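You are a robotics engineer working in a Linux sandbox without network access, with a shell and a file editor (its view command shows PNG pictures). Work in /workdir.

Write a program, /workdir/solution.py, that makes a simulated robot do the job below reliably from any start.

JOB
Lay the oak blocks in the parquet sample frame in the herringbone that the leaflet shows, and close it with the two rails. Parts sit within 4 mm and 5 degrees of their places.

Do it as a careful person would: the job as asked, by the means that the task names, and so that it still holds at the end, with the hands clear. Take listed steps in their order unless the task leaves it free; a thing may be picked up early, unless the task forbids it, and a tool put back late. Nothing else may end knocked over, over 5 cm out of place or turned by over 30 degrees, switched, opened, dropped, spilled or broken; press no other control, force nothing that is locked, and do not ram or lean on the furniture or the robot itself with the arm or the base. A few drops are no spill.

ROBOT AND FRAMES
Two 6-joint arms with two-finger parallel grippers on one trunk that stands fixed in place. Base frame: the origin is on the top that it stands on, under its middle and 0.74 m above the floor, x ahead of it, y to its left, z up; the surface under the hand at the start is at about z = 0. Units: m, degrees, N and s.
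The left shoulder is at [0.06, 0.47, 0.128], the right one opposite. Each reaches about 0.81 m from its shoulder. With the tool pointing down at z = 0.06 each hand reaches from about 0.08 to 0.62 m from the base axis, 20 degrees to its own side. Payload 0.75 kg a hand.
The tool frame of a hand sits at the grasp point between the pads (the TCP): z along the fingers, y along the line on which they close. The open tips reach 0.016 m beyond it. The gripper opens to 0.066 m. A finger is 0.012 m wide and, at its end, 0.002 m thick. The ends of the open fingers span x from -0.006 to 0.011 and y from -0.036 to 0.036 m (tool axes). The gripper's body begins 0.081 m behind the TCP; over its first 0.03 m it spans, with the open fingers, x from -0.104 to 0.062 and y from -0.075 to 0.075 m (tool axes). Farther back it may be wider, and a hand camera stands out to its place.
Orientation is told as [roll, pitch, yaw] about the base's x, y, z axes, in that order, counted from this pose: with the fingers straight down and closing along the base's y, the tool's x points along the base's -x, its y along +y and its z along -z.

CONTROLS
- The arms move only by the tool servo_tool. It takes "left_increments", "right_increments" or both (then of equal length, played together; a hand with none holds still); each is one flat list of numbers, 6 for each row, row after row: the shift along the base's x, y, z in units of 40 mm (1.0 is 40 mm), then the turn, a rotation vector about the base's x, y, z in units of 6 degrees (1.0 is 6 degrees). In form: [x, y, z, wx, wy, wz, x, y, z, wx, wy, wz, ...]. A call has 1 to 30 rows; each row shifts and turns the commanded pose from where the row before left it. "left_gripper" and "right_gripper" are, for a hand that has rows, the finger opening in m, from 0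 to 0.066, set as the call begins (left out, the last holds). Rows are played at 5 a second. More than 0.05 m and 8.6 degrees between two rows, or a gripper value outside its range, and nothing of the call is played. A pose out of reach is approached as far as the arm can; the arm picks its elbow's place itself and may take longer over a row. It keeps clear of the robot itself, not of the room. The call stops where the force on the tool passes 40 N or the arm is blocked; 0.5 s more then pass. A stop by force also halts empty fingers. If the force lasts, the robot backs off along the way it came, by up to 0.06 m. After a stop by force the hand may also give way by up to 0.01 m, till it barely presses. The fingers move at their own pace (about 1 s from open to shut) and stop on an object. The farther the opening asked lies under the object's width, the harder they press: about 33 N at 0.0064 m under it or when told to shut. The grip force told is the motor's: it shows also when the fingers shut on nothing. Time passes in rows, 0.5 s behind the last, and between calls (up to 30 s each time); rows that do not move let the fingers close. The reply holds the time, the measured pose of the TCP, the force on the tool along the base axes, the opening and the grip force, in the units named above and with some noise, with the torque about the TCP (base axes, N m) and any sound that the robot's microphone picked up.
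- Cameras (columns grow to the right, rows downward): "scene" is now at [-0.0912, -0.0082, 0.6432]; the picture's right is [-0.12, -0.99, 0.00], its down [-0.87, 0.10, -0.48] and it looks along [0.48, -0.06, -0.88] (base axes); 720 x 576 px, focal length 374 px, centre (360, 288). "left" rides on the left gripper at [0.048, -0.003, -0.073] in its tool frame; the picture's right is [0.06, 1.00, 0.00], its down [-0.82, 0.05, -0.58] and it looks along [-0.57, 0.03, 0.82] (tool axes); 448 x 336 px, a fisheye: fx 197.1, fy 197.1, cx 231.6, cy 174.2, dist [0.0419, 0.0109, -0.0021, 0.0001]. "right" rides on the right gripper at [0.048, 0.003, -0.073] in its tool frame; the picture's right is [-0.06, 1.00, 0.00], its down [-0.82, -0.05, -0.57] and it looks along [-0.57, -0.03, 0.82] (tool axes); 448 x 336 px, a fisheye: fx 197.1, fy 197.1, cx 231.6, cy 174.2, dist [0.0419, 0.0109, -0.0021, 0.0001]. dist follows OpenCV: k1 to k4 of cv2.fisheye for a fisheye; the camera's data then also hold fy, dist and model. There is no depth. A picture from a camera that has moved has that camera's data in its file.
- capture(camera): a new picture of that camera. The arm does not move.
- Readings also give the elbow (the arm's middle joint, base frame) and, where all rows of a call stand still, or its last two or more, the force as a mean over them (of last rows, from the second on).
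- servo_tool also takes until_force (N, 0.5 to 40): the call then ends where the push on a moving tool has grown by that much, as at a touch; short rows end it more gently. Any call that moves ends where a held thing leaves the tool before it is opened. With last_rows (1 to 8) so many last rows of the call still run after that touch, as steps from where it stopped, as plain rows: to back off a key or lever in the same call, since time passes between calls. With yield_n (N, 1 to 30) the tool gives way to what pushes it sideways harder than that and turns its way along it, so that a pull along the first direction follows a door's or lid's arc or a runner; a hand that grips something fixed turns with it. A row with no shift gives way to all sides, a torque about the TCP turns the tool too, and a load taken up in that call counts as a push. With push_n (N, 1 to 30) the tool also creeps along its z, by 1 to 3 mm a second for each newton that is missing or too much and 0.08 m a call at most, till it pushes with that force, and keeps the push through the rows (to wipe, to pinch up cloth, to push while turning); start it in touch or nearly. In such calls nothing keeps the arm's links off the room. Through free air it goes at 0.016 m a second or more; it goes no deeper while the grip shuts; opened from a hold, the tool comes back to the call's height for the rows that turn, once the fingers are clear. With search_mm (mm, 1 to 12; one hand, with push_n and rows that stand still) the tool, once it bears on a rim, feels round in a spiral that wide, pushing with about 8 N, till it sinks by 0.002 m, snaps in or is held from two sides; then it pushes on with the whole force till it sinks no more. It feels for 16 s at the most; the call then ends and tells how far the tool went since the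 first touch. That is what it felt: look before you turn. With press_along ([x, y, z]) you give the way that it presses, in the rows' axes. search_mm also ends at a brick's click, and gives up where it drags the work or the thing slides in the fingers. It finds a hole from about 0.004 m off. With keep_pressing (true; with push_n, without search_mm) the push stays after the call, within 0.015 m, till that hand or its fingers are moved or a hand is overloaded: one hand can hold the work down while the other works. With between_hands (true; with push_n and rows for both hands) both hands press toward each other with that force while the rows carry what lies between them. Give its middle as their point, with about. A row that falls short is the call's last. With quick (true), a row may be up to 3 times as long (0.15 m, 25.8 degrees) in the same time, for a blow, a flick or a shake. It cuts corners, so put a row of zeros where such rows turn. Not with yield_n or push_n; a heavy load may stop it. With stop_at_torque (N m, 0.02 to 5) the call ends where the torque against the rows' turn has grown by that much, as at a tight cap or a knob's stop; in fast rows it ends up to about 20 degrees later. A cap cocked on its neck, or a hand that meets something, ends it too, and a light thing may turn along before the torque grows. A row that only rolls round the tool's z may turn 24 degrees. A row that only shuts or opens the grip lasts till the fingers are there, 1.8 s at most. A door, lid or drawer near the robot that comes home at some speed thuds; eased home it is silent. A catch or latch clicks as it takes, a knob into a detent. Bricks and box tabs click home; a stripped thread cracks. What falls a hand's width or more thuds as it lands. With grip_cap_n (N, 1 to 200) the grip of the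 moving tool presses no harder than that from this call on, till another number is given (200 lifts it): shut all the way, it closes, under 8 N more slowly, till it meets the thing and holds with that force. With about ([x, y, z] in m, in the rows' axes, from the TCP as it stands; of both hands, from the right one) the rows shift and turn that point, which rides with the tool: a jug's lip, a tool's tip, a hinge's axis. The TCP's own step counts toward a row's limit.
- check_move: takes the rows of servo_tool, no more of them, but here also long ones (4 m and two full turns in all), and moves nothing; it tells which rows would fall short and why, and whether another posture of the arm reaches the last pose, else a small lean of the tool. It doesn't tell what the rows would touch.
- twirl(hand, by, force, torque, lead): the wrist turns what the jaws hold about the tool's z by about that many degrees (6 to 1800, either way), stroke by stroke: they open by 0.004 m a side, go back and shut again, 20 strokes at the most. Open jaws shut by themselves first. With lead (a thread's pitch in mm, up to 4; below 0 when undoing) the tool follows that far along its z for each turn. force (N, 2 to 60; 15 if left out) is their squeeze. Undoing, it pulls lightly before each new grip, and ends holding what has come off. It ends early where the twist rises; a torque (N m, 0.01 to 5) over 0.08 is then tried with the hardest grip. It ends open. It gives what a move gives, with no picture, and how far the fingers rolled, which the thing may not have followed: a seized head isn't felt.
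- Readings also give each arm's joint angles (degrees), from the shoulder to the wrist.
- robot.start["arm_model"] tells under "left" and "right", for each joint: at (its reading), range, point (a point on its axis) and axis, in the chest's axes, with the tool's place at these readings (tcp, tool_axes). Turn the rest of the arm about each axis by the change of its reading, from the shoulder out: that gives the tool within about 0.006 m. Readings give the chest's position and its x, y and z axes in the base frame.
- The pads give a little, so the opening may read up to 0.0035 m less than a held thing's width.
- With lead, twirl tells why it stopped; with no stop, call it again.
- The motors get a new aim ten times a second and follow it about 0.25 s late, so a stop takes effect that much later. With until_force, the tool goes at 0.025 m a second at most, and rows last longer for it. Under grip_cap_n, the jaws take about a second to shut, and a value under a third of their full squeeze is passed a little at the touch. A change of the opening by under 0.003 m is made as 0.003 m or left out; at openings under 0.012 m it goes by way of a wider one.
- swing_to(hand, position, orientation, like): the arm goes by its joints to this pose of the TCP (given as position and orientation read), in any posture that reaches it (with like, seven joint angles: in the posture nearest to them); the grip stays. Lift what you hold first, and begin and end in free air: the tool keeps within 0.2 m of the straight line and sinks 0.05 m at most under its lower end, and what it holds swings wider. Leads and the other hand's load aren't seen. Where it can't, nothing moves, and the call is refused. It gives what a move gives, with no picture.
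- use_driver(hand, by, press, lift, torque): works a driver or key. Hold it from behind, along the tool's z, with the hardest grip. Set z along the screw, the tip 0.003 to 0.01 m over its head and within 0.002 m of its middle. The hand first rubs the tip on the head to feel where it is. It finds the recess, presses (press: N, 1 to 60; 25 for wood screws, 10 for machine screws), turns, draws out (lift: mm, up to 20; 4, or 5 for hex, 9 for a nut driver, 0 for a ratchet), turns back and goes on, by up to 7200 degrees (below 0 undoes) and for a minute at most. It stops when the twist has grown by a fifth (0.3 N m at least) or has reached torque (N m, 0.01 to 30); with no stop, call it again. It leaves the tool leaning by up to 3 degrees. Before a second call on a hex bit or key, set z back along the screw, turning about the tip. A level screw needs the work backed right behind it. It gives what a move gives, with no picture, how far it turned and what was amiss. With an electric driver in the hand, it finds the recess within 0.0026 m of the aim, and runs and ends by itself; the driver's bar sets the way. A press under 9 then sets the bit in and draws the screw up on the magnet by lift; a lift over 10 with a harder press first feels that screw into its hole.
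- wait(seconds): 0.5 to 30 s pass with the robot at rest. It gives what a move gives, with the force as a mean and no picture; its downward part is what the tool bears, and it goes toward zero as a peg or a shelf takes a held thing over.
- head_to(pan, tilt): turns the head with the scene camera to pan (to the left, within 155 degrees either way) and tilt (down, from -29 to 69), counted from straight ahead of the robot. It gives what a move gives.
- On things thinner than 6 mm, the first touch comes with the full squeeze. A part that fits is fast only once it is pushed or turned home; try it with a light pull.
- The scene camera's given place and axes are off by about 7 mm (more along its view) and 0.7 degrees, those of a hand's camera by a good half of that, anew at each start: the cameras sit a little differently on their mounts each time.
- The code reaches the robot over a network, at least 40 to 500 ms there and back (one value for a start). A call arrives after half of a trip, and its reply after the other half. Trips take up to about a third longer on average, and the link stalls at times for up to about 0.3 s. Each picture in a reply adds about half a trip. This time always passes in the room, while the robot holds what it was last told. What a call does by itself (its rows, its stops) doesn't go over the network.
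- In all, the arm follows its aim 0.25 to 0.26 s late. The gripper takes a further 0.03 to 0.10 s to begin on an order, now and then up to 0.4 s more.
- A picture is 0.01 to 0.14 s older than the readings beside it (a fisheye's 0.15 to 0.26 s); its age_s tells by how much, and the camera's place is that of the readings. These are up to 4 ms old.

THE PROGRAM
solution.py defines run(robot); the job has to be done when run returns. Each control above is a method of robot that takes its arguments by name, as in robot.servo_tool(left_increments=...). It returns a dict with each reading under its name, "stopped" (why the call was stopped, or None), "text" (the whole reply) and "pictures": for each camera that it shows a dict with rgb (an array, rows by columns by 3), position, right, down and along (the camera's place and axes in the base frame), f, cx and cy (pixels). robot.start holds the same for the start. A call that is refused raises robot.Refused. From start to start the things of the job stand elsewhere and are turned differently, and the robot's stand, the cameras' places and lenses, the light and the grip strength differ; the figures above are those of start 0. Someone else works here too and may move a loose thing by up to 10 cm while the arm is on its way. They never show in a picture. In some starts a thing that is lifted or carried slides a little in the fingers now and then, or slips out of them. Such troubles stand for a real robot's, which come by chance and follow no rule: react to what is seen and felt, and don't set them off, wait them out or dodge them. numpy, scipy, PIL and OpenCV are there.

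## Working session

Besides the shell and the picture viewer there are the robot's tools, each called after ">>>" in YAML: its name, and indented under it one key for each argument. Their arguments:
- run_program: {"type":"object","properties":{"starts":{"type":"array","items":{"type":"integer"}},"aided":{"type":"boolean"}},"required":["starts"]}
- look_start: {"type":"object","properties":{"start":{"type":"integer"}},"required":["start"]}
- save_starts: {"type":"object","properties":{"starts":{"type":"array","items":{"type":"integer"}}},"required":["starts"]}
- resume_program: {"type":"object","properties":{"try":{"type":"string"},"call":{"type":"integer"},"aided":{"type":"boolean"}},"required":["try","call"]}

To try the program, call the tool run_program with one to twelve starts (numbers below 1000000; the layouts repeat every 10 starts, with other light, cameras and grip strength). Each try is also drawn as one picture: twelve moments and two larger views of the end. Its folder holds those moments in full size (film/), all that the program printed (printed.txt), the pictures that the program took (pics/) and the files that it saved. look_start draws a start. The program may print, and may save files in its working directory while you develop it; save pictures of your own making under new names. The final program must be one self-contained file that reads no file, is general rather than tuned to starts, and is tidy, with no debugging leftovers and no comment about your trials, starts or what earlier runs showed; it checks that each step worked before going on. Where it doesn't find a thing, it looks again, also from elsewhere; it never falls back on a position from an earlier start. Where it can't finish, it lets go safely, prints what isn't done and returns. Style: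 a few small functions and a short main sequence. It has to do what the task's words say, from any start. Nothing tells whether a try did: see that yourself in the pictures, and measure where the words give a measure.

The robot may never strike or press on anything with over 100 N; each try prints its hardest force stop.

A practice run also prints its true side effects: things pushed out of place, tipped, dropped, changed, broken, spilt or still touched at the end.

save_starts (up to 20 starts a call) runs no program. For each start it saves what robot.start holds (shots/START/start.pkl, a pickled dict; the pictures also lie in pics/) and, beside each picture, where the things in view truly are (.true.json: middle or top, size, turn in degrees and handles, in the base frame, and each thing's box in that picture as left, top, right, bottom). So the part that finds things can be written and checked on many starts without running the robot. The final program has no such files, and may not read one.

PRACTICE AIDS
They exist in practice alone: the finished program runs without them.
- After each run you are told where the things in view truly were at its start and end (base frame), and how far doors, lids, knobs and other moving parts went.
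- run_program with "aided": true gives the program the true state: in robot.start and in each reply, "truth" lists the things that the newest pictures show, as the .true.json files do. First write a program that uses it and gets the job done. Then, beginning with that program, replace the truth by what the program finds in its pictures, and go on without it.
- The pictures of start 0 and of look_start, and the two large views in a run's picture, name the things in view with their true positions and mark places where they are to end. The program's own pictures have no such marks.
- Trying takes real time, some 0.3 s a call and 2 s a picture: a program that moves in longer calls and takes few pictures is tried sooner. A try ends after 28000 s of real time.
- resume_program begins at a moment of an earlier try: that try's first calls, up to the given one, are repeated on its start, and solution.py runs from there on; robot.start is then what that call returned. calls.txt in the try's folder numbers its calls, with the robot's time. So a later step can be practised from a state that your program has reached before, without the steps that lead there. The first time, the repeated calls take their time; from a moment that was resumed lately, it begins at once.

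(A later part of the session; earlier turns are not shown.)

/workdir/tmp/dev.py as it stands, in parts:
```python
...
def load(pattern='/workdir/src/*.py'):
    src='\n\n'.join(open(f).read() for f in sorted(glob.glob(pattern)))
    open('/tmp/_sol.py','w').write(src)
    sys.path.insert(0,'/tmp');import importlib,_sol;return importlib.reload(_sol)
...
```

```bash
cd /workdir && cat src/d_survey.py src/e_arm.py
```

```text
# ---------------------------------------------------------------- finding things in a picture

GRID = 2 * MM
GRID_X, GRID_Y = np.arange(0.0, 0.72, GRID), np.arange(-0.72, 0.72, GRID)


def ramp(value, low, high):
    return np.clip((value - low) / (high - low), 0, 1)


def from_above(view, height):
    """The pixel that shows each cell of the grid at this height."""
    x, y = np.meshgrid(GRID_X, GRID_Y, indexing="ij")
    return view.project(np.stack([x, y, np.full_like(x, height)], -1))


def colour_maps(view):
    """For each wood, and for the table, how much each pixel looks like it."""
    rgb = cv2.GaussianBlur(view.rgb, (0, 0), 0.6) + 2
    pixels = from_above(view, 0)[40:260, 110:-110].reshape(-1, 2)[::7]
    seen = sample(rgb, pixels)[view.shows(pixels)]
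    green = seen[seen[:, 1] > 1.05 * seen[:, 0]]
    if len(green) > 100:
        rgb = rgb * np.float32(COLOUR["table"] / np.median(green, 0))
    level, red, warm = rgb.mean(2), np.log(rgb[..., 0] / rgb[..., 1]), np.log(rgb[..., 0] / rgb[..., 2])
    wood = ramp(red, -0.02, 0.06) * ramp(level, 28, 42)
    orange, pale = ramp(warm, 0.61, 0.74), ramp(level - 250 * red, 46, 68)
    maps = {"light": wood * (1 - orange) * pale, "dark": wood * (1 - orange) * (1 - pale),
            "rail": wood * orange, "table": ramp(red, -0.02, -0.1) * ramp(level, 15, 35)}
    return {name: np.float32(value * view.clear) for name, value in maps.items()}


def best_rectangles(inside, outside, size, count):
    """The likeliest x, y, yaw of a rectangle that is full of the first map and rimmed by the second."""
    half = size[:2] / GRID / 2
    core = cv2.blur(inside, (int(half[1] * 1.4),) * 2) > 0.6
    seeds = np.argwhere(core[::2, ::2]) * 2.0
    if not len(seeds):
        return []
    seeds = seeds[::len(seeds) // 6000 + 1]
    long, across = np.linspace(-1, 1, 9), np.linspace(-1, 1, 4)
    body = np.array([(a, b) for a in long for b in across]) * (half - 1.5)
    rim = np.array([(a, b) for a in long * 0.9 for b in (-1, 1)] + [(a, b) for a in (-1, 1) for b in long * 0.6])
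    rim = rim * half + np.trunc(rim) * 3
    yaws, scores = np.arange(0, np.pi, min(0.17, 2.5 / half[0])), []
    for yaw in yaws:
        turn = flat(yaw=yaw)[:2, :2].T
        filled, rimmed = (sample(layer, (seeds[:, None] + points @ turn)[..., ::-1]).mean(1)
                          for layer, points in ((inside, body), (outside, rim)))
        scores.append(filled * (0.3 + rimmed))
    score, yaw, kept = np.max(scores, 0), yaws[np.argmax(scores, 0)], []
    while len(kept) < count and score.max() > 0.25:
        k = score.argmax()
        kept.append((*(seeds[k] * GRID + (GRID_X[0], GRID_Y[0])), yaw[k]))
        score[norm(seeds - seeds[k]) < 12] = 0
    return kept


def outline(view, boxes, grow):
    """A mask of the pixels that the boxes cover."""
    mask = np.zeros(view.clear.shape, np.uint8)
    for box in boxes:
        corners = box.corners()
        points = view.project(((corners[:, None] + corners) / 2).reshape(-1, 3))
        cv2.fillConvexPoly(mask, cv2.convexHull(np.int32(np.rint(points))), 1)
    return cv2.dilate(mask, np.ones((2 * grow + 1,) * 2, np.uint8)) > 0


def table_shows(view, maps, box):
    """Whether the table is to be seen where the box's top should be."""
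    top = apply(box.T, box.section() * (0.9, 0.6, 0) + (0, 0, box.size[2] / 2))
    return sample(maps["table"], view.project(top)).mean() > 0.12


def find_frame(view, maps):
    """The frame's pose, found by its long wall, or None; it is too high or low by as much as the camera's place is."""
    wall, best = FRAME[1], (0.6, None)
    orange = sample(maps["rail"], from_above(view, FLOOR + THICK))
    for x, y, yaw in best_rectangles(orange, 1 - orange, wall.size, 6):
        for T in same_poses(wall.at(flat(x, y, wall.centre[2], yaw))):
            boxes = [box.at(T @ inv(wall.T) @ box.T) for box in FRAME]
            score = support(fit_edges(view, boxes, [], [Freedom(boxes, spread_of(12 * MM, (0, 0, 2 * DEG)))], 21))
            if score > best[0]:
                best = (score, boxes[1].T @ inv(wall.T))
        if best[0] > 0.85:
            break
    return best[1]


def find_on_table(view, maps, kinds, known):
    """Parts of these kinds that lie flat on the table, apart from the known boxes."""
    above, found = from_above(view, THICK), []
    bulky = cv2.morphologyEx(np.uint8(sample(maps["table"], above) < 0.5), cv2.MORPH_OPEN,
                             cv2.getStructuringElement(cv2.MORPH_ELLIPSE, (61, 61)))
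    kinds = sorted(kinds, key=lambda box: (("light", "rail", "dark").index(box.wood), -box.size[0]))
    while kinds:
        kind, wanted = kinds[0], sum(alike(kinds[0], other) for other in kinds)
        kinds = kinds[wanted:]
        own = sample(maps[kind.wood] * ~outline(view, known + found, 1), above) * (1 - bulky)
        rim = (1 - sample(maps[kind.wood], above) + sample(maps["table"], above)) / 2
        tried = []
        for x, y, yaw in best_rectangles(np.float32(own), rim, kind.size, wanted + 1):
            box = kind.at(flat(x, y, THICK / 2, yaw))
            tally = fit_edges(view, [box], known + found, [Freedom([box], sliding(4 * MM, 5 * DEG))], 7)
            around = outline(view, [box], 3) & ~outline(view, [box] + known + found, 1)
            tried.append((agreement(tally, box) + 0.5 * maps["table"][around].sum() / max(around.sum(), 1), box))
        for score, box in sorted(tried, key=lambda t: -t[0]):
            apart = all(other.distance(box.centre) > 5 * MM for other in found)
            if wanted and score > 1.08 and apart and not table_shows(view, maps, box):
                found.append(box)
                wanted -= 1
    return found


def overview(view):
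    """The room from above, in logarithms so that a change of the light only shifts them."""
    return np.log(sample(cv2.GaussianBlur(view.rgb, (0, 0), 0.9), from_above(view, 0.03)) + 15)


def changed_spots(view, maps, earlier, kind):
    """Rough poses for a part of this kind, where there is wood that an earlier overview did not show."""
    change = overview(view) - earlier
    change = np.abs(change - np.median(change[60:260, 200:-200], (0, 1))).max(2)
    wood = sample(maps["light"] + maps["dark"] + maps["rail"], from_above(view, 0.03))
    new = cv2.morphologyEx(np.float32(ramp(change, 0.05, 0.12) * wood), cv2.MORPH_OPEN, np.ones((2, 2)))
    new = cv2.morphologyEx(new, cv2.MORPH_CLOSE, cv2.getStructuringElement(cv2.MORPH_ELLIPSE, (15, 15)))
    return [flat(x, y, 0.02, yaw) for x, y, yaw in best_rectangles(new, 1 - new, kind.size, 3)]


def resting_poses(part, others, count=400):
    """The different ways in which the part may have come to rest on the others, the nearest to its pose first."""
    rng, cells = np.random.default_rng(0), np.arange(-0.22, 0.22, GRID)
    ground = np.stack(np.meshgrid(cells, cells, [0]), -1).reshape(-1, 3) + part.centre * (1, 1, 0)
    sky = part.centre * (1, 1, 0) + (0, 0, 30)
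    heights = np.float32(np.maximum(30 * (1 - cast(sky, ground - sky, others)[0]), 0)).reshape(len(cells), -1)
    steep = np.arcsin(min(0.045 / part.size[0], 0.7))
    tilts = np.array(list(product(np.linspace(-40, 40, 17) * DEG, np.linspace(-steep, steep, 19))))
    turns, tried = Rotation.from_euler("xy", tilts).as_matrix(), set()
    grid = np.array(list(product(np.linspace(-0.5, 0.5, max(int(part.size[0] / 0.012), 5)), np.linspace(-0.5, 0.5, 5))))
    for k in range(count):
        size = part.rolled().size if k % 2 else part.size
        shift, yaw = rng.normal(0, 12 * MM * np.sqrt(k / count), 2), rng.uniform(-2, 2) * k / count
        T = flat(*shift, 0, yaw_of(part.T) + yaw)
        bottom = np.c_[grid, np.full(len(grid), -0.5)] * size @ turns.transpose(0, 2, 1)
        under = sample(heights, (apply(T, bottom)[..., :2] - cells[0]) / GRID, cv2.INTER_NEAREST)
        middle = (under - bottom[..., 2]).max(1)
        best = (middle + 2 * MM * norm(tilts)).argmin()
        T[:3, :3], T[:3, 3] = T[:3, :3] @ turns[best], np.r_[part.centre[:2] + shift, middle[best]]
        key = tuple(np.rint(np.r_[middle[best] / 0.009, T[:2, 2] / 0.25, k % 2, yaw * max(size[0], 0.07) / 0.03]))
        if key not in tried:
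            tried.add(key)
            yield Box(part.wood, size, T)


def leeway(part, shift):
    """How a part's pose may be off: within its plane, and also in height and tilt unless it lies level."""
    if part.level:
        return sliding(shift, shift / 0.08)
    return spread_of((shift, shift, 3 * MM), (6 * DEG, 3 * MM / part.size[0] * 2, shift / 0.08), part.T)


def levelled(part, others):
    """The part's pose; exactly level where it lies all but level on the table or at the height of another box's top."""
    floors = [0] + [box.corners()[:, 2].max() for box in others if box.level]
    poses = [flat(*part.centre[:2], floor + part.size[2] / 2, yaw_of(part.T)) for floor in floors]
    best = min(poses, key=lambda T: misfit(part, part.at(T)))
    return best if misfit(part, part.at(best)) < 4 * MM else part.T


def propped(box, others):
    """Whether the box lies level or leans on one of the others."""
    points = apply(box.T, box.section()[:, None] + np.outer((-0.5, 0, 0.5), (0, 0, box.size[2])))
    return box.level or any(other.distance(points).min() < 4 * MM for other in others)


def explained_edges(view, boxes):
    """A mask with the points at which the picture shows the boxes' edges."""
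    mask = np.zeros(view.clear.shape, bool)
    points, normals, steps, _, _ = edge_points(view, boxes, [], 4) if boxes else [[]] * 5
    if len(points):
        pixels = view.project(points)
        shown = (edge_evidence(view, pixels, normals, steps, 1.5)[1] > 0.12).any(1)
        mask[tuple(np.rint(pixels[shown, ::-1]).astype(int).T)] = True
    return mask


def find_fallen(view, part, others):
    """The resting pose near the part's that fits the picture best and hides no edges that it shows, or None."""
    others = [box for box in others if box.distance(part.centre) < part.size[0] / 2 + 0.08]
    explained, best = explained_edges(view, others), (10, None)
    for box in resting_poses(part, others):
        tally = fit_edges(view, [box], others, [Freedom([box], leeway(box, 7 * MM))], 24)
        found, total = tally[box].sum(0)
        hidden = (explained & outline(view, [Box(box.wood, box.size - 4 * MM, box.T)], 0)).sum()
        score = found - 2 * (total - found) - 2 * hidden
        if score > best[0] and confirmed(tally, box) and propped(box, others):
            best = (score, box)
            if box.level and score > 0.7 * total:
                break
    return best[1]
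# ---------------------------------------------------------------- the arms

DOWN = pose(turn=(0, np.pi, 0))
GRIP = DOWN @ pose((-3 * MM, 0, -16 * MM))
JOINTS = [0, 1, 3, 4, 5, 6]
PLAY, PLAY_PER_METRE = DEG * np.array([0.15, 0.2, 0.31, 0.19, 0.14, 0.11]), DEG * np.array([0, 1.15, 0, 0, 0, 0])
DROOP, LEAST_ELBOW = 0.028, 20 * DEG
FOOT = (0, 20, 40, 60, 120, 160), (0.152, 0.164, 0.181, 0.193, 0.193, 0.174)
POLE, OPEN = 0.12, 66 * MM


def upright(x, y, z, yaw=0.0):
    """The tool's pose with the fingers straight down and the middle of their tips at this point."""
    return flat(x, y, z, yaw) @ GRIP


def tips_of(tool):
    return (tool @ inv(GRIP))[:3, 3]


def raised(T, height):
    return flat(z=height) @ T


def drawn_back(tool, distance):
    return tool @ flat(z=-distance)


def dip(tool):
    """How far the lower one of the open fingers hangs under the middle of their tips."""
    return abs(tool[2, 1]) * OPEN / 2


class Chain:
    """An arm's kinematics, from the model that the robot gives."""

    def __init__(self, start, name):
        model = start["arm_model"][name]
        chest = pose(start["chest position"], Rotation.from_matrix(np.transpose(start["chest axes"])).as_rotvec())
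        self.zero = DEG * np.array(model["at"])[JOINTS]
        self.limits = DEG * np.array(model["range"])[JOINTS].T + DEG * np.array([[6], [-6]])
        self.limits[0, 2] = LEAST_ELBOW
        self.points = apply(chest, model["point"])[JOINTS]
        self.axes = np.array(model["axis"])[JOINTS] @ chest[:3, :3].T
        self.axes /= norm(self.axes)[:, None]
        self.tool = chest @ pose(model["tcp"], Rotation.from_matrix(np.transpose(model["tool_axes"])).as_rotvec())

    def forward(self, q):
        """The tool's pose at these joint angles, and its shift and turn for each joint."""
        turns = Rotation.from_rotvec(self.axes * (q - self.zero)[:, None]).as_matrix()
        R, t, axes, points = np.eye(3), np.zeros(3), [], []
        for axis, point, turn in zip(self.axes, self.points, turns):
            axes.append(R @ axis)
            points.append(R @ point + t)
            R, t = R @ turn, t + R @ (point - turn @ point)
        T = np.eye(4)
        T[:3, :3], T[:3, 3] = R @ self.tool[:3, :3], R @ self.tool[:3, 3] + t
        return T, np.vstack([np.cross(axes, T[:3, 3] - np.array(points)).T, np.transpose(axes)])

    def solve(self, goal, q):
        """The joint angles near q that reach the goal, or None."""
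        for _ in range(30):
            T, J = self.forward(q)
            error = gap(T, goal)
            if np.abs(error).max() < 2e-5:
                return q if np.all((self.limits[0] < q) & (q < self.limits[1])) else None
            step = np.linalg.solve(J.T @ J + 1e-6 * np.eye(6), J.T @ error)
            q = q + step / max(1, np.abs(step).max() / 0.4)
        return None

    def nearest(self, goal, q):
        """The joint angles that come closest to the goal; out of reach, its position counts more than its direction."""
        def error(q):
            return gap(self.forward(q)[0], goal) * np.repeat([1, 0.03], 3)

        exact = self.solve(goal, q)
        return least_squares(error, np.clip(q, *self.limits), bounds=self.limits).x if exact is None else exact


class Trouble(Exception):
    """A step did not work out."""


class Arm:
    """One arm. It learns how far its readings and its camera are off, and makes up for its joints' friction.

    The unknowns in self.errors are the camera's mount (6), the shoulder's place (6) and three terms for each joint.
    """

    def __init__(self, robot, name):
        self.robot, self.name, self.side = robot, name, 1 if name == "left" else -1
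        self.chain = Chain(robot.start, name)
        self.shoulder, self.park = self.chain.points[1], upright(0.25, 0.55 * self.side, 0.26)
        self.errors = np.zeros(30)
        self.doubt = np.diag(np.r_[[3 * MM] * 3, [0.4 * DEG] * 3, 8 * MM, 8 * MM, 4 * MM, 0.5 * DEG, 0.5 * DEG, DEG,
                                   [2 * DEG] * 6, [0.5 * DEG] * 12] ** 2)
        self.take(robot.start)
        self.command, self.sag = self.reading, np.r_[0, 0, DROOP * self.radius(self.reading), 0, 0, 0]
        self.load, self.in_hand, self.aim = None, None, self.park

    def take(self, reply):
        """Keep a reply's readings."""
        turn = Rotation.from_euler("xyz", reply[f"{self.name}_orientation"], degrees=True).as_rotvec()
        self.reading = pose(reply[f"{self.name}_position"], turn) @ DOWN
        self.opening = reply[f"{self.name}_grip_width"]
        q = DEG * np.array(reply[f"{self.name}_joint angles"])[JOINTS]
        T, J = self.chain.forward(q)
        self.q = q + np.linalg.solve(J.T @ J + 1e-6 * np.eye(6), J.T @ gap(T, self.reading))

    def error_rates(self, q):
        """The pose read at q, and how each unknown shifts and turns the true tool away from it."""
        T, J = self.chain.forward(q)
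        shoulder = np.eye(6)
        shoulder[:3, 3:] = np.cross(np.eye(3), T[:3, 3] - self.shoulder).T
        return T, np.hstack([np.zeros((6, 6)), shoulder, J, J * np.sin(q), J * np.cos(q)])

    @property
    def tool(self):
        """Where the tool truly is."""
        T, rates = self.error_rates(self.q)
        return nudge(rates @ self.errors, T[:3, 3]) @ T

    def radius(self, goal):
        return norm(goal[:2, 3] - self.shoulder[:2])

    def swing(self, goal):
        return np.arctan2(*(goal[:3, 3] - self.shoulder)[1::-1])

    def roll(self, goal):
        """How far the wrist is turned at this pose, seen from above."""
        return wrapped(yaw_of(goal @ DOWN) - self.swing(goal))

    def reading_for(self, goal, q):
        """The pose that is read when the tool is truly at the goal, with the joints at about q."""
        return nudge(-self.error_rates(q)[1] @ self.errors, goal[:3, 3]) @ goal

    def reaches(self, *goals):
        """Whether the tool gets to these poses with something to spare, clear of the arm's foot and the head's pole."""
        for goal in goals:
            roll = abs(self.roll(goal)) / DEG
            q = np.r_[-self.side * self.swing(goal), 0.2, 1.6, 0, 1.3, self.side * self.roll(goal)]
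            for _ in range(2):
                q = self.chain.solve(self.reading_for(goal, q), q) if self.radius(goal) < 0.575 and roll < 162 else None
                if q is None:
                    return False
            wrist = drawn_back(self.chain.forward(q)[0], 0.1)
            if self.radius(wrist) < np.interp(roll, *FOOT) or norm(wrist[:2, 3]) < POLE:
                return False
        return True

    def path(self, goals, speed):
        """Joint angles, row by row, along straight lines through the goals, easing in and out."""
        poses = [self.tool] + list(goals)
        legs = [gap(a, b) for a, b in zip(poses, poses[1:])]
        ends = np.cumsum([0] + [max(norm(leg[:3]), 0.25 * norm(leg[3:]), 1e-6) for leg in legs])
        q, done, stride, rows = self.q, 0.0, 4 * MM, []
        while done < ends[-1] - 1e-8:
            k = np.searchsorted(ends, done + 1e-9) - 1
            stride = min(speed / 5, 2 * stride, max(0.55 * (ends[-1] - done), 2 * MM))
            done = min(done + stride, ends[k + 1])
            share = (done - ends[k]) / (ends[k + 1] - ends[k])
            for _ in range(2):
                q = self.chain.nearest(self.reading_for(nudge(legs[k] * share, poses[k][:3, 3]) @ poses[k], q), q)
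            rows.append(q)
        return rows

    def send(self, commands, opening=None):
        """Play these commanded poses; tells whether they were played to the end."""
        options = {} if opening is None else {f"{self.name}_gripper": float(np.clip(opening, 0, OPEN))}
        rows = []
        for command in commands:
            step = gap(self.command, command) / np.repeat([40 * MM, 6 * DEG], 3)
            parts = int(max(norm(step[:3]), norm(step[3:])) / 1.2) + 1
            rows += [step / parts] * parts
            self.command = command
        for k in range(0, len(rows), 30):
            reply = self.robot.servo_tool(**{f"{self.name}_increments": np.ravel(rows[k:k + 30]).tolist()}, **options)
            self.take(reply)
            halted = reply["stopped"] or "out of reach" in reply["text"]
            if halted:
                self.command = self.reading
            if self.load and (not self.holds() or "left the tool" in reply["text"]):
                part, self.load = self.load, None
                part.T = self.tool @ self.in_hand
                raise Trouble(f"the {name_of(part)} slipped out of the {self.name} hand")
            if halted:
                return False
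        return True

    def holds(self):
        return abs(self.opening + 1.5 * MM - self.load.size[1]) < 4 * MM

    def depth(self):
        """How far under the held part's top the fingertips are."""
        return self.load.size[2] / 2 - tips_of(inv(self.in_hand))[2]

    def sagged(self, T, sign):
        """Where a commanded pose comes to rest but for friction (sign 1), or the other way round (sign -1)."""
        return nudge(sign * (self.sag - (0, 0, DROOP * self.radius(T), 0, 0, 0)), T[:3, 3]) @ T

    def move(self, *goals, speed=0.15, opening=None, touching=False):
        """Move the tool through the goals, leading each joint by the lag that its friction causes."""
        at, way, commands, far, self.aim = self.q, np.zeros(6), [], self.miss(goals[-1]), goals[-1]
        play = PLAY + PLAY_PER_METRE * self.radius(goals[-1])
        slack = np.linalg.lstsq(self.chain.forward(at)[1], gap(self.reading, self.sagged(self.command, 1)), 0.003)[0]
        order = at + np.clip(slack, -2 * play, 2 * play)
        for q in self.path(goals, speed):
            moving = np.abs(q - at) > 0.04 * DEG
            way, at = np.where(moving, np.sign(q - at), way), np.where(moving, q, at)
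            order = np.where(moving, q + way * play, order)
            commands.append(self.sagged(self.chain.forward(order)[0], -1))
        if not self.send(commands, opening) and not touching:
            raise Trouble(f"the {self.name} arm was stopped on its way")
        if not touching:
            lag = self.q - order
            lag += np.where(way != 0, way * play, -np.clip(lag, -play, play))
            self.sag = self.sag + self.chain.forward(self.q)[1] @ lag * min(0.55 + far / 0.1, 1)

    def miss(self, goal, lever=0.06):
        error = gap(self.tool, goal)
        return norm(error[:3]) + lever * norm(error[3:])

    def settle(self, goal, within=2 * MM, lever=0.06, tries=5, opening=None):
        """Move to the goal and correct the tool's pose till it is there; tells whether it is."""
        for _ in range(tries):
            self.move(goal, speed=0.06, opening=opening)
            if self.miss(goal, lever) < within:
                return True
        return False

    def grip(self, opening):
        self.send([self.command] * 3, opening)

    def picture(self):
        """A new view of the hand's camera, placed as well as is known, and the rates of its pose's unknowns."""
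        self.send([self.command])
        view = View(self.robot.capture(camera=self.name)["pictures"][self.name], self.load)
        rates, tool = self.error_rates(self.q)[1], self.tool
        mount = inv(self.reading) @ view.T
        view.T = tool @ nudge(self.errors[:6], mount[:3, 3]) @ mount
        mask_fingers(view, tool, self.opening)
        rates[:3] += np.cross(rates[3:].T, view.eye - tool[:3, 3]).T
        rates[:3, :3] = rates[3:, 3:6] = tool[:3, :3]
        return view, rates

    def learn(self, rates, prior, step, left):
        """Kalman update of the unknowns, from the step that a quantity took and the doubt about it before and after."""
        gain = self.doubt @ rates.T @ np.linalg.inv(prior)
        self.errors = self.errors + gain @ step
        self.doubt = self.doubt - gain @ (prior - left) @ gain.T

    def measure_mount(self):
        """Learn where the camera sits from where the open fingertips show; tells whether both were found."""
        view, rates = self.picture()
        rates[:, 6:] = 0
        tips = apply(self.tool, (TIP + (0, self.opening / 2, 0)) * [(1, 1, 1), (1, -1, 1)])
        corners = [find_fingertip(view, pixel, side) for pixel, side in zip(view.project(tips), (1, -1))]
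        if any(corner is None for corner in corners):
            return False
        rates = -pixel_rates(view, tips.repeat(2, 0), np.tile(np.eye(2), (2, 1)), view.eye) @ rates
        prior = rates @ self.doubt @ rates.T + 0.7 ** 2 * np.eye(4)
        self.learn(rates, prior, np.ravel(corners - view.project(tips)), 0)
        return True
```

```bash
cd /workdir && cat tmp/full.py tmp/x_drop.py tmp/sub.py; ls runs | tail -20
```

```text
import sys; sys.path.insert(0,'/workdir/tmp')
import devrun
_run,_stock=run,take_stock
def take_stock(bench,part):
    bench.robot.bench=bench;bench.robot.checkpoint();_stock(bench,part)
def run(robot):
    out=sys.stdout;sys.stdout=open('dev.txt','w',buffering=1)
    robot=devrun.Tap(robot);devrun.hook(globals(),robot)
    try:
        if RESUME:
            bench=robot.restore('/workdir/runs/'+RESUME);resumed(bench)
        else: _run(robot)
    finally:
        robot.save();sys.stdout=out
        L=[l for l in open('dev.txt') if l.startswith(('Try','Giv','Not','All')) or 'MOVED' in l];print(''.join(L[:6]+L[6:][-2:]),len(L))
def resumed(bench):
    lay_all(bench);withdraw(bench);print('All done')

import os
_rng=np.random.default_rng(int(os.getcwd().split('start')[-1])+1000*int(os.getcwd().split('/')[-1][:3]));_send=Arm.send;_P=0.22
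def _send2(arm,commands,opening=None):
    if arm.load and len(commands)>9 and norm(commands[0][:2,3]-commands[-1][:2,3])>.08 and _rng.random()<_P:
        k=int(len(commands)*_rng.uniform(.3,1.05));_send(arm,commands[:k],opening)
        part,arm.load=arm.load,None;print('INJECT drop',name_of(part),(arm.tool@arm.in_hand)[:3,3]*1e3,'call',arm.robot.n)
        _send(arm,[arm.command]*2,arm.opening+8*MM);arm.load=part;_send(arm,[arm.command]*4,0)
    return _send(arm,commands,opening)
Arm.send=_send2
def sub(f,a,b):
    f='/workdir/src/'+f;s=open(f).read();assert s.count(a)==1,(f,a,s.count(a));open(f,'w').write(s.replace(a,b))
def between(f,a,b,new):
    f='/workdir/src/'+f;s=open(f).read();i=s.index(a);j=s.index(b,i) if b else len(s);open(f,'w').write(s[:i]+new+s[j:])
030_start146
030_start151
030_start169
030_start18
031_start18
032_start122
033_start169
034_start151
035_start133
036_start200
036_start201
036_start202
036_start203
037_start122
038_start120
038_start138
038_start157
038_start165
038_start179
038_start202
```

```bash
cd /workdir && grep -n -i -E "stop|Try|INJECT|MOVED" runs/038_start157/dev.txt | cut -c1-220 | head -40; cat tmp/t_fallen.py; awk 'length>120 {print FILENAME": "FNR": "length}' src/*.py
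```

```text
17:INJECT drop long dark block [288.6 365.1  55.7] call 57
18:   # 58 MOVED long dark oak block [0.283, 0.341, 0.023] 1.0 t 109.9
19:Trying again: the long dark block slipped out of the left hand.
27:Trying again: there is no room to grip the long dark block.
33:   # 121 ['stops so far: 1, the hardest at 42 N', 'stopped in row 5 (left hand): the force on the tool passed its limit at 42 N (the readings are from after the stop); the commanded pose is now the measured one']
34:Trying again: the left arm was stopped on its way.
38:   # 145 ['stops so far: 2, the hardest at 46 N', 'stopped in row 5 (left hand): the force on the tool passed its limit at 46 N (the readings are from after the stop); the commanded pose is now the measured one']
39:Trying again: the left arm was stopped on its way.
46:Trying again: there is no room to grip the long dark block.
50:   # 203 ['stops so far: 3, the hardest at 46 N', 'stopped in row 5 (left hand): the force on the tool passed its limit at 40 N (the readings are from after the stop); the commanded pose is now the measured one']
51:Trying again: the left arm was stopped on its way.
55:Trying again: the long dark block could not be gripped where it lay.
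61:Trying again: the long dark block was left to tip over onto its face.
72:INJECT drop short dark block [363.1 103.3  56. ] call 325
73:Trying again: the short dark block slipped out of the left hand.
84:INJECT drop short dark block [363.6  99.1  58.8] call 386
85:   # 387 MOVED short dark oak block [0.362, 0.093, 0.022] -180.0 t 686.6
86:Trying again: the short dark block slipped out of the left hand.
108:INJECT drop long light block [ 262.2 -131.3   57.4] call 514
109:   # 515 MOVED long light oak block [0.242, -0.115, 0.028] 15.0 t 923.4
110:Trying again: the long light block slipped out of the right hand.
127:INJECT drop long light block [294.5 207.1  56.6] call 621
128:Trying again: the long light block slipped out of the left hand.
156:INJECT drop short dark block [ 357.3 -239.8   57.6] call 798
157:   # 799 MOVED short dark oak block [0.356, -0.245, 0.01] 2.0 t 1460.2
158:Trying again: the short dark block slipped out of the right hand.
175:INJECT drop long dark block [ 287.7 -363.7   56.2] call 898
176:   # 899 MOVED long dark oak block [0.29, -0.369, 0.01] -7.0 t 1643.2
177:Trying again: the long dark block slipped out of the right hand.
188:INJECT drop square light block [339.4 286.6  57.3] call 956
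189:   # 957 MOVED square light oak block [0.338, 0.279, 0.01] 33.0 t 1750.0
190:Trying again: the square light block slipped out of the left hand.
209:INJECT drop short rail [180.7 -31.3  60.2] call 1065
210:Trying again: the short rail slipped out of the right hand.
218:Trying again: the short rail was left to tip over onto its face.
import sys,time;sys.path.insert(0,'/workdir/tmp')
from dev import *
ims=[]
for run in sys.argv[1:]:
  for i,(v,bs,L) in enumerate(looks_of(run)):
    if not L['fallen'] or run=='030_start151' and i>118: continue
    p=bs[L['part']];p.size,p.T=L['P0'];others=[b for b in bs if b is not p];pegs=[q.at(L['frame']@q.T) for q in PEGS]
    tr=[t for t in L['truth'] if ('rail' in t['name'])==(p.wood=='rail') and (p.wood=='rail' or p.wood in t['name']) and abs(max(t['size'])-p.size[0])<.022]
    t=min(tr,key=lambda t:norm(np.array(t['centre'])-p.centre)) if tr else None
    TF=flat(.4045,.1575 if L['frame'][1,3]>.11 else .0575);c=apply(L['frame']@inv(TF),t['centre']) if t else np.zeros(3)
    g=norm((c-p.centre)[:2])*1e3;t0=time.time();f=find_fallen(v,p,others+pegs)
    s=f'{run[9:]} {i} {name_of(p)[:9]} off {g:.0f} z {c[2]*1e3:.0f} tilt {t and t.get("tilt",0)} -> '
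    if f: s+=f'err {norm(f.centre-c)*1e3:.1f} tilt {np.arccos(min(f.T[2,2],1))/DEG:.0f}{" edge"*int(on_edge(f))}'
    else: s+='NONE'
    print(s,'%.1fs'%(time.time()-t0))
src/f_bench.py: 52: 121
src/f_bench.py: 99: 121
src/f_bench.py: 106: 122
src/f_bench.py: 133: 126
```

```bash
cd /workdir && sed -n 17,64p runs/038_start157/dev.txt | cut -c1-260; sed -n 118,122p runs/038_start157/calls.txt | cut -c1-400; cat tmp/show.py; cat tmp/dev.py
```

```text
INJECT drop long dark block [288.6 365.1  55.7] call 57
   # 58 MOVED long dark oak block [0.283, 0.341, 0.023] 1.0 t 109.9
Trying again: the long dark block slipped out of the left hand.
CHECKPOINT 59
77 look12 l FAIL sup 0.73/555 corr [ 0.1 -0.2  0.1  0.  -0.  -0. ] long dark block 0/81+3/28 est-true [37.4 -7.  -1.   5. ] tilt 30 3.4s
80 look13 l  sup 0.98/532 corr [-0.4  0.2  0.2  0.  -0.  -0.1] long dark block 62/62+26/28 TILT 59 EDGE est-true [-0.3  1.5  0.4 -0.2] tilt 30 3.4s
83 look14 l  sup 0.98/442 corr [-0.1  0.5  0.6 -0.   0.  -0. ] long dark block 52/55+10/10 TILT 61 EDGE est-true [ 0.6  3.  -0.  -0.2] tilt 30 0.2s
86 look15 l  sup 0.98/402 corr [ 0.4  0.6 -0.  -0.1 -0.   0. ] long dark block 52/57+40/40 TILT 62 EDGE est-true [ 0.4  3.  -0.7 -0.3] tilt 30 0.2s
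89 look16 l  sup 0.96/448 corr [ 0.   0.2  0.3 -0.   0.1 -0. ] long dark block 63/73+18/18 TILT 64 EDGE est-true [-0.3  3.3 -0.4 -0.5] tilt 30 0.1s
92 look17 l  sup 0.98/507 corr [-0.2 -0.1  0.  -0.1 -0.  -0. ] long dark block 95/98+11/11 TILT 63 EDGE est-true [-0.3  3.   1.1  0.1] tilt 30 0.2s
Trying again: there is no room to grip the long dark block.
CHECKPOINT 92
109 look18 l  sup 0.97/580 corr [-0.2 -0.8 -0.4  0.1  0.1 -0. ] long dark block 63/65+22/23 TILT 32 est-true [0.5 1.9 0.2 0.1] tilt 30 3.5s
112 look19 l  sup 0.98/450 corr [ 0.2  0.1  0.7  0.1 -0.  -0.1] long dark block 45/49+12/12 TILT 30 est-true [ 0.7  3.9 -0.3 -0.3] tilt 30 0.2s
115 look20 l  sup 0.97/403 corr [ 0.3  0.2  0.2  0.1  0.  -0.1] long dark block 49/56+39/39 TILT 29 est-true [ 0.7  3.5 -0.7 -0.4] tilt 30 0.1s
118 look21 l  sup 0.95/444 corr [ 0.1  0.1  0.1 -0.1  0.   0. ] long dark block 62/72+19/19 TILT 27 est-true [ 0.2  3.6 -0.5 -0.6] tilt 30 0.2s
   # 121 ['stops so far: 1, the hardest at 42 N', 'stopped in row 5 (left hand): the force on the tool passed its limit at 42 N (the readings are from after the stop); the commanded pose is now the measured one']
Trying again: the left arm was stopped on its way.
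CHECKPOINT 121
139 look22 l  sup 0.98/556 corr [-0.  -0.3 -0.1  0.   0.1  0. ] long dark block 67/68+30/32 TILT 57 EDGE est-true [0.3 1.5 3.3 1.1] tilt 29 2.5s
142 look23 l  sup 0.96/440 corr [ 0.3  0.1 -0.  -0.1  0.  -0. ] long dark block 55/63+42/42 TILT 59 EDGE est-true [ 0.7  3.9 -0.7 -1.1] tilt 29 0.1s
   # 145 ['stops so far: 2, the hardest at 46 N', 'stopped in row 5 (left hand): the force on the tool passed its limit at 46 N (the readings are from after the stop); the commanded pose is now the measured one']
Trying again: the left arm was stopped on its way.
CHECKPOINT 145
164 look24 l  sup 0.98/535 corr [-0.5 -0.4 -0.1 -0.1  0.  -0.1] long dark block 47/49+28/28 TILT 29 est-true [-0.2  2.1 -0.4 -0.6] tilt 29 3.8s
167 look25 l  sup 0.99/493 corr [ 0.  -0.3  0.3 -0.  -0.1 -0. ] long dark block 91/93+12/12 TILT 29 est-true [ 1.1  3.7 -0.1  0.3] tilt 29 0.2s
170 look26 l  sup 0.97/413 corr [ 0.5  0.1 -0.  -0.  -0.   0. ] long dark block 63/67+20/20 TILT 28 est-true [-0.   3.5 -0.1 -0.2] tilt 29 0.2s
173 look27 l  sup 0.97/454 corr [ 0.1 -0.2  0.1 -0.1 -0.   0. ] long dark block 70/77+40/40 TILT 29 est-true [ 0.5  4.5 -1.1 -0.8] tilt 29 0.2s
177 look28 l  sup 0.97/500 corr [ 0.1  0.3 -0.4  0.1  0.  -0. ] long dark block 87/91+49/49 TILT 28 est-true [-0.   3.4  0.2  0.1] tilt 29 0.2s
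Trying again: there is no room to grip the long dark block.
CHECKPOINT 177
195 look29 l  sup 0.98/567 corr [-0.3 -0.6 -0.3  0.1  0.   0. ] long dark block 65/66+23/23 TILT 59 EDGE est-true [0.6 1.9 0.1 0.2] tilt 29 4.7s
200 look30 l  sup 0.99/330 corr [-0.2  0.  -0.1  0.1 -0.2  0.2] long dark block 62/62+24/25 TILT 58 EDGE est-true [0.8 1.8 0.7 0.7] tilt 29 0.2s
   # 203 ['stops so far: 3, the hardest at 46 N', 'stopped in row 5 (left hand): the force on the tool passed its limit at 40 N (the readings are from after the stop); the commanded pose is now the measured one']
Trying again: the left arm was stopped on its way.
CHECKPOINT 203
224 look31 l FAIL sup 0.78/653 corr [-0.1  0.  -0.1  0.   0.   0. ] long dark block 15/81+4/30 est-true [39.4  5.   1.   2. ] tilt 90 3.5s
227 look32 l  sup 0.95/660 corr [-0.3 -0.4  0.   0.   0.  -0. ] long dark block 74/75+31/31 EDGE est-true [ 0.7  1.9 -0.2 -0.4] tilt 90 5.4s
Trying again: the long dark block could not be gripped where it lay.
CHECKPOINT 230
247 look33 l  sup 0.98/602 corr [ 0.2  0.3  0.2 -0.1 -0.1 -0. ] long dark block 101/101+30/30 EDGE est-true [-0.1  2.  -0.2 -0.7] tilt 90 2.3s
250 look34 l  sup 0.91/705 corr [ 0.2  0.1 -0.3 -0.   0.  -0. ] long dark block 94/94+13/13 EDGE est-true [ 0.5  2.4 -0.2 -0.6] tilt 90 0.2s
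257 look35 l  sup 0.94/387 corr [ 0.1  0.2  0.3  0.  -0.1 -0.1] load 66/75+16/20 [ 3.9 -0.1 22.2 -0.  -0.2  0.1] est-true [-0.3  3.3  0.6 -0.6] tilt 90 0.2s
261 look36 l  sup 1.00/95 corr [-0.   0.5  0.2  0.1  0.1 -0. ] load 75/80+16/20 [ 3.7 -0.5 21.7 -0.1 -0.2  0.1] est-true [ 0.7  3.7  1.7 -0.1] tilt 124 0.2s
Trying again: the long dark block was left to tip over onto its face.
CHECKPOINT 266
274 look37 l  sup 0.98/465 corr [-0.2 -0.5 -0.4  0.   0.1 -0. ] long dark block 97/97+29/29 est-true [ 0.6  2.3  0.  -0.2] tilt 180 0.2s
277 look38 l  sup 0.98/386 corr [-0.2 -0.1 -0.6  0.   0.  -0. ] long dark block 95/95+29/29 est-true [-0.   2.6  0.  -0.4] tilt 180 0.2s
118 213.8 s capture
119 215.9 s servo_tool
120 217.9 s servo_tool
121 219.9 s servo_tool
122 222.2 s servo_tool
import sys;sys.path.insert(0,'/workdir/tmp')
from dev import *
ims=[]
for a in sys.argv[1:]:
    run,idx=a.split(':');LL=looks_of(run)
    for i in idx.split(','):
        v,bs,L=LL[int(i)];im=draw(v,bs);cv2.putText(im,f'{run}:{i}',(5,20),0,.7,(0,255,255),2);ims.append(im)
montage(ims,2)
import sys,glob,pickle
def load(pattern='/workdir/src/*.py'):
    src='\n\n'.join(open(f).read() for f in sorted(glob.glob(pattern)))
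    open('/tmp/_sol.py','w').write(src)
    sys.path.insert(0,'/tmp');import importlib,_sol;return importlib.reload(_sol)
S=load();globals().update({k:v for k,v in vars(S).items() if not k.startswith('__')})
np.set_printoptions(linewidth=200,suppress=True,precision=2)
def truth_boxes(T):
    o=[]
    for t in T:
        if 'leaf' in t['name']: continue
        w='light' if 'light' in t['name'] else 'dark' if 'dark' in t['name'] else 'rail'
        o.append(Box(w,np.array(t['size']),flat(*t['centre'],t['yaw']*DEG)))
    return o
def draw(view,boxes,sc=2,others=()):
    im=cv2.resize(view.rgb[:,:,::-1].clip(0,255).astype(np.uint8),None,fx=sc,fy=sc,interpolation=cv2.INTER_CUBIC)
    m=cv2.resize(view.clear,None,fx=sc,fy=sc,interpolation=cv2.INTER_NEAREST)
    im[(m==0)&(cv2.dilate(m,np.ones((3,3)))>0)]=(255,128,0)
    pts,n,st,*_=edge_points(view,boxes,others,4)
    if len(pts):
        px=view.project(pts);off,ma=edge_evidence(view,px,n,st,4);ok=((ma>0.15)&(np.abs(off)<1)).any(1)
        for p,o in zip(px,ok):
            cv2.circle(im,tuple(np.rint(((p+.5)*sc-.5)*8).astype(int)),8,(0,255,0) if o else (0,0,255),-1,cv2.LINE_AA,3)
    return im
def montage(ims,cols,f='/workdir/tmp/a.png'):
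    h=max(i.shape[0] for i in ims);w=max(i.shape[1] for i in ims)
    ims=[np.pad(i,((0,h-i.shape[0]),(0,w-i.shape[1]),(0,0))) for i in ims]
    while len(ims)%cols: ims.append(np.zeros_like(ims[0]))
    cv2.imwrite(f,np.vstack([np.hstack(ims[i:i+cols]) for i in range(0,len(ims),cols)]))
def looks_of(run):
    log=pickle.load(open(f'/workdir/runs/{run}/log.pkl','rb'));out=[]
    for L in pickle.load(open(f'/workdir/runs/{run}/looks.pkl','rb')):
        v=View(log[L['n']][2]['pictures'][L['arm']]);v.T=L['T'];v.clear=np.unpackbits(L['clear']).reshape(v.clear.shape)
        bs=[Box(*b) for b in L['boxes']];L['truth']=log[L['n']][2].get('truth');v.held=None if L['load'] is None else bs[L['load']]
        out.append((v,bs,L))
    return out
def bench_at(run,n):
    import devrun
    class R: Refused=KeyError;start={}
    t=devrun.Tap(R);t.G=vars(S);return t.restore(f'/workdir/runs/{run}/cp{n}.pkl')
```

```bash
cd /workdir && python tmp/show.py 038_start157:18,21,23,30 && python - <<'P'
import pickle,numpy as np
np.set_printoptions(linewidth=200,suppress=True,precision=3)
log=pickle.load(open('/workdir/runs/038_start157/log.pkl','rb'))
for n in list(range(117,123))+list(range(141,147))+list(range(199,205)):
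    name,kw,r=log[n]
    print(n,name,len(kw.get('left_increments',[]))//6,kw.get('left_gripper'),r.get('left_position'),r.get('left_orientation'),r.get('left_wrist_force'),r.get('left_grip_width'),r.get('stopped'))
P
```

```text
117 servo_tool 1 None [0.269, 0.3004, 0.0908] [36.8, -6.1, 0.0] [-4.4, 7.5, 0.2] 0.0661 None
118 capture 0 None None None None None None
119 servo_tool 3 0.047600000000000024 [0.269, 0.3004, 0.0911] [37.1, -5.9, 0.1] [-4.3, 5.1, 1.0] 0.0479 None
120 servo_tool 7 None [0.2698, 0.3155, 0.0526] [35.9, -6.3, -0.2] [0.1, -2.3, 4.9] 0.0479 None
121 servo_tool 5 None [0.2708, 0.3188, 0.0465] [35.0, -6.6, -2.0] [-1.3, 1.9, 5.1] 0.0471 stopped in row 5 (left hand): the force on the tool passed its limit at 42 N (the readings are from after the stop); the commanded pose is now the measured one
122 servo_tool 3 0.051100000000000007 [0.271, 0.3201, 0.048] [35.5, -6.4, -2.3] [-1.3, 2.1, 5.7] 0.0502 None
141 servo_tool 1 None [0.2512, 0.3051, 0.0891] [32.4, -2.8, 1.4] [-3.7, 7.9, -0.6] 0.0661 None
142 capture 0 None None None None None None
143 servo_tool 3 0.047600000000000024 [0.251, 0.3049, 0.0895] [32.8, -2.7, 1.4] [-5.1, 7.4, -1.9] 0.0479 None
144 servo_tool 6 None [0.2457, 0.3173, 0.0518] [30.9, -6.6, -0.8] [1.2, -1.2, 4.5] 0.0479 None
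145 servo_tool 5 None [0.246, 0.3203, 0.0458] [30.0, -7.1, -2.4] [-2.3, 2.9, 4.8] 0.0471 stopped in row 5 (left hand): the force on the tool passed its limit at 46 N (the readings are from after the stop); the commanded pose is now the measured one
146 servo_tool 3 0.051100000000000007 [0.2464, 0.3216, 0.0469] [30.5, -7.0, -2.7] [-0.5, 2.1, 4.1] 0.0505 None
199 servo_tool 1 None [0.2633, 0.2959, 0.0881] [-40.2, 6.1, -179.4] [5.1, -9.6, -2.5] 0.0661 None
200 capture 0 None None None None None None
201 servo_tool 3 0.047600000000000024 [0.2632, 0.2962, 0.0881] [-40.2, 6.1, -179.4] [4.2, -8.2, -2.0] 0.0479 None
202 servo_tool 6 None [0.2662, 0.3108, 0.0515] [-40.4, 5.3, -178.9] [0.6, -2.2, 4.6] 0.0479 None
203 servo_tool 5 None [0.2664, 0.314, 0.0468] [-40.2, 5.7, 179.5] [-1.6, 1.1, 7.7] 0.0467 stopped in row 5 (left hand): the force on the tool passed its limit at 40 N (the readings are from after the stop); the commanded pose is now the measured one
204 servo_tool 3 0.050699999999999995 [0.2665, 0.3154, 0.048] [-40.6, 5.7, 179.4] [-0.6, 2.4, 3.8] 0.0502 None
```

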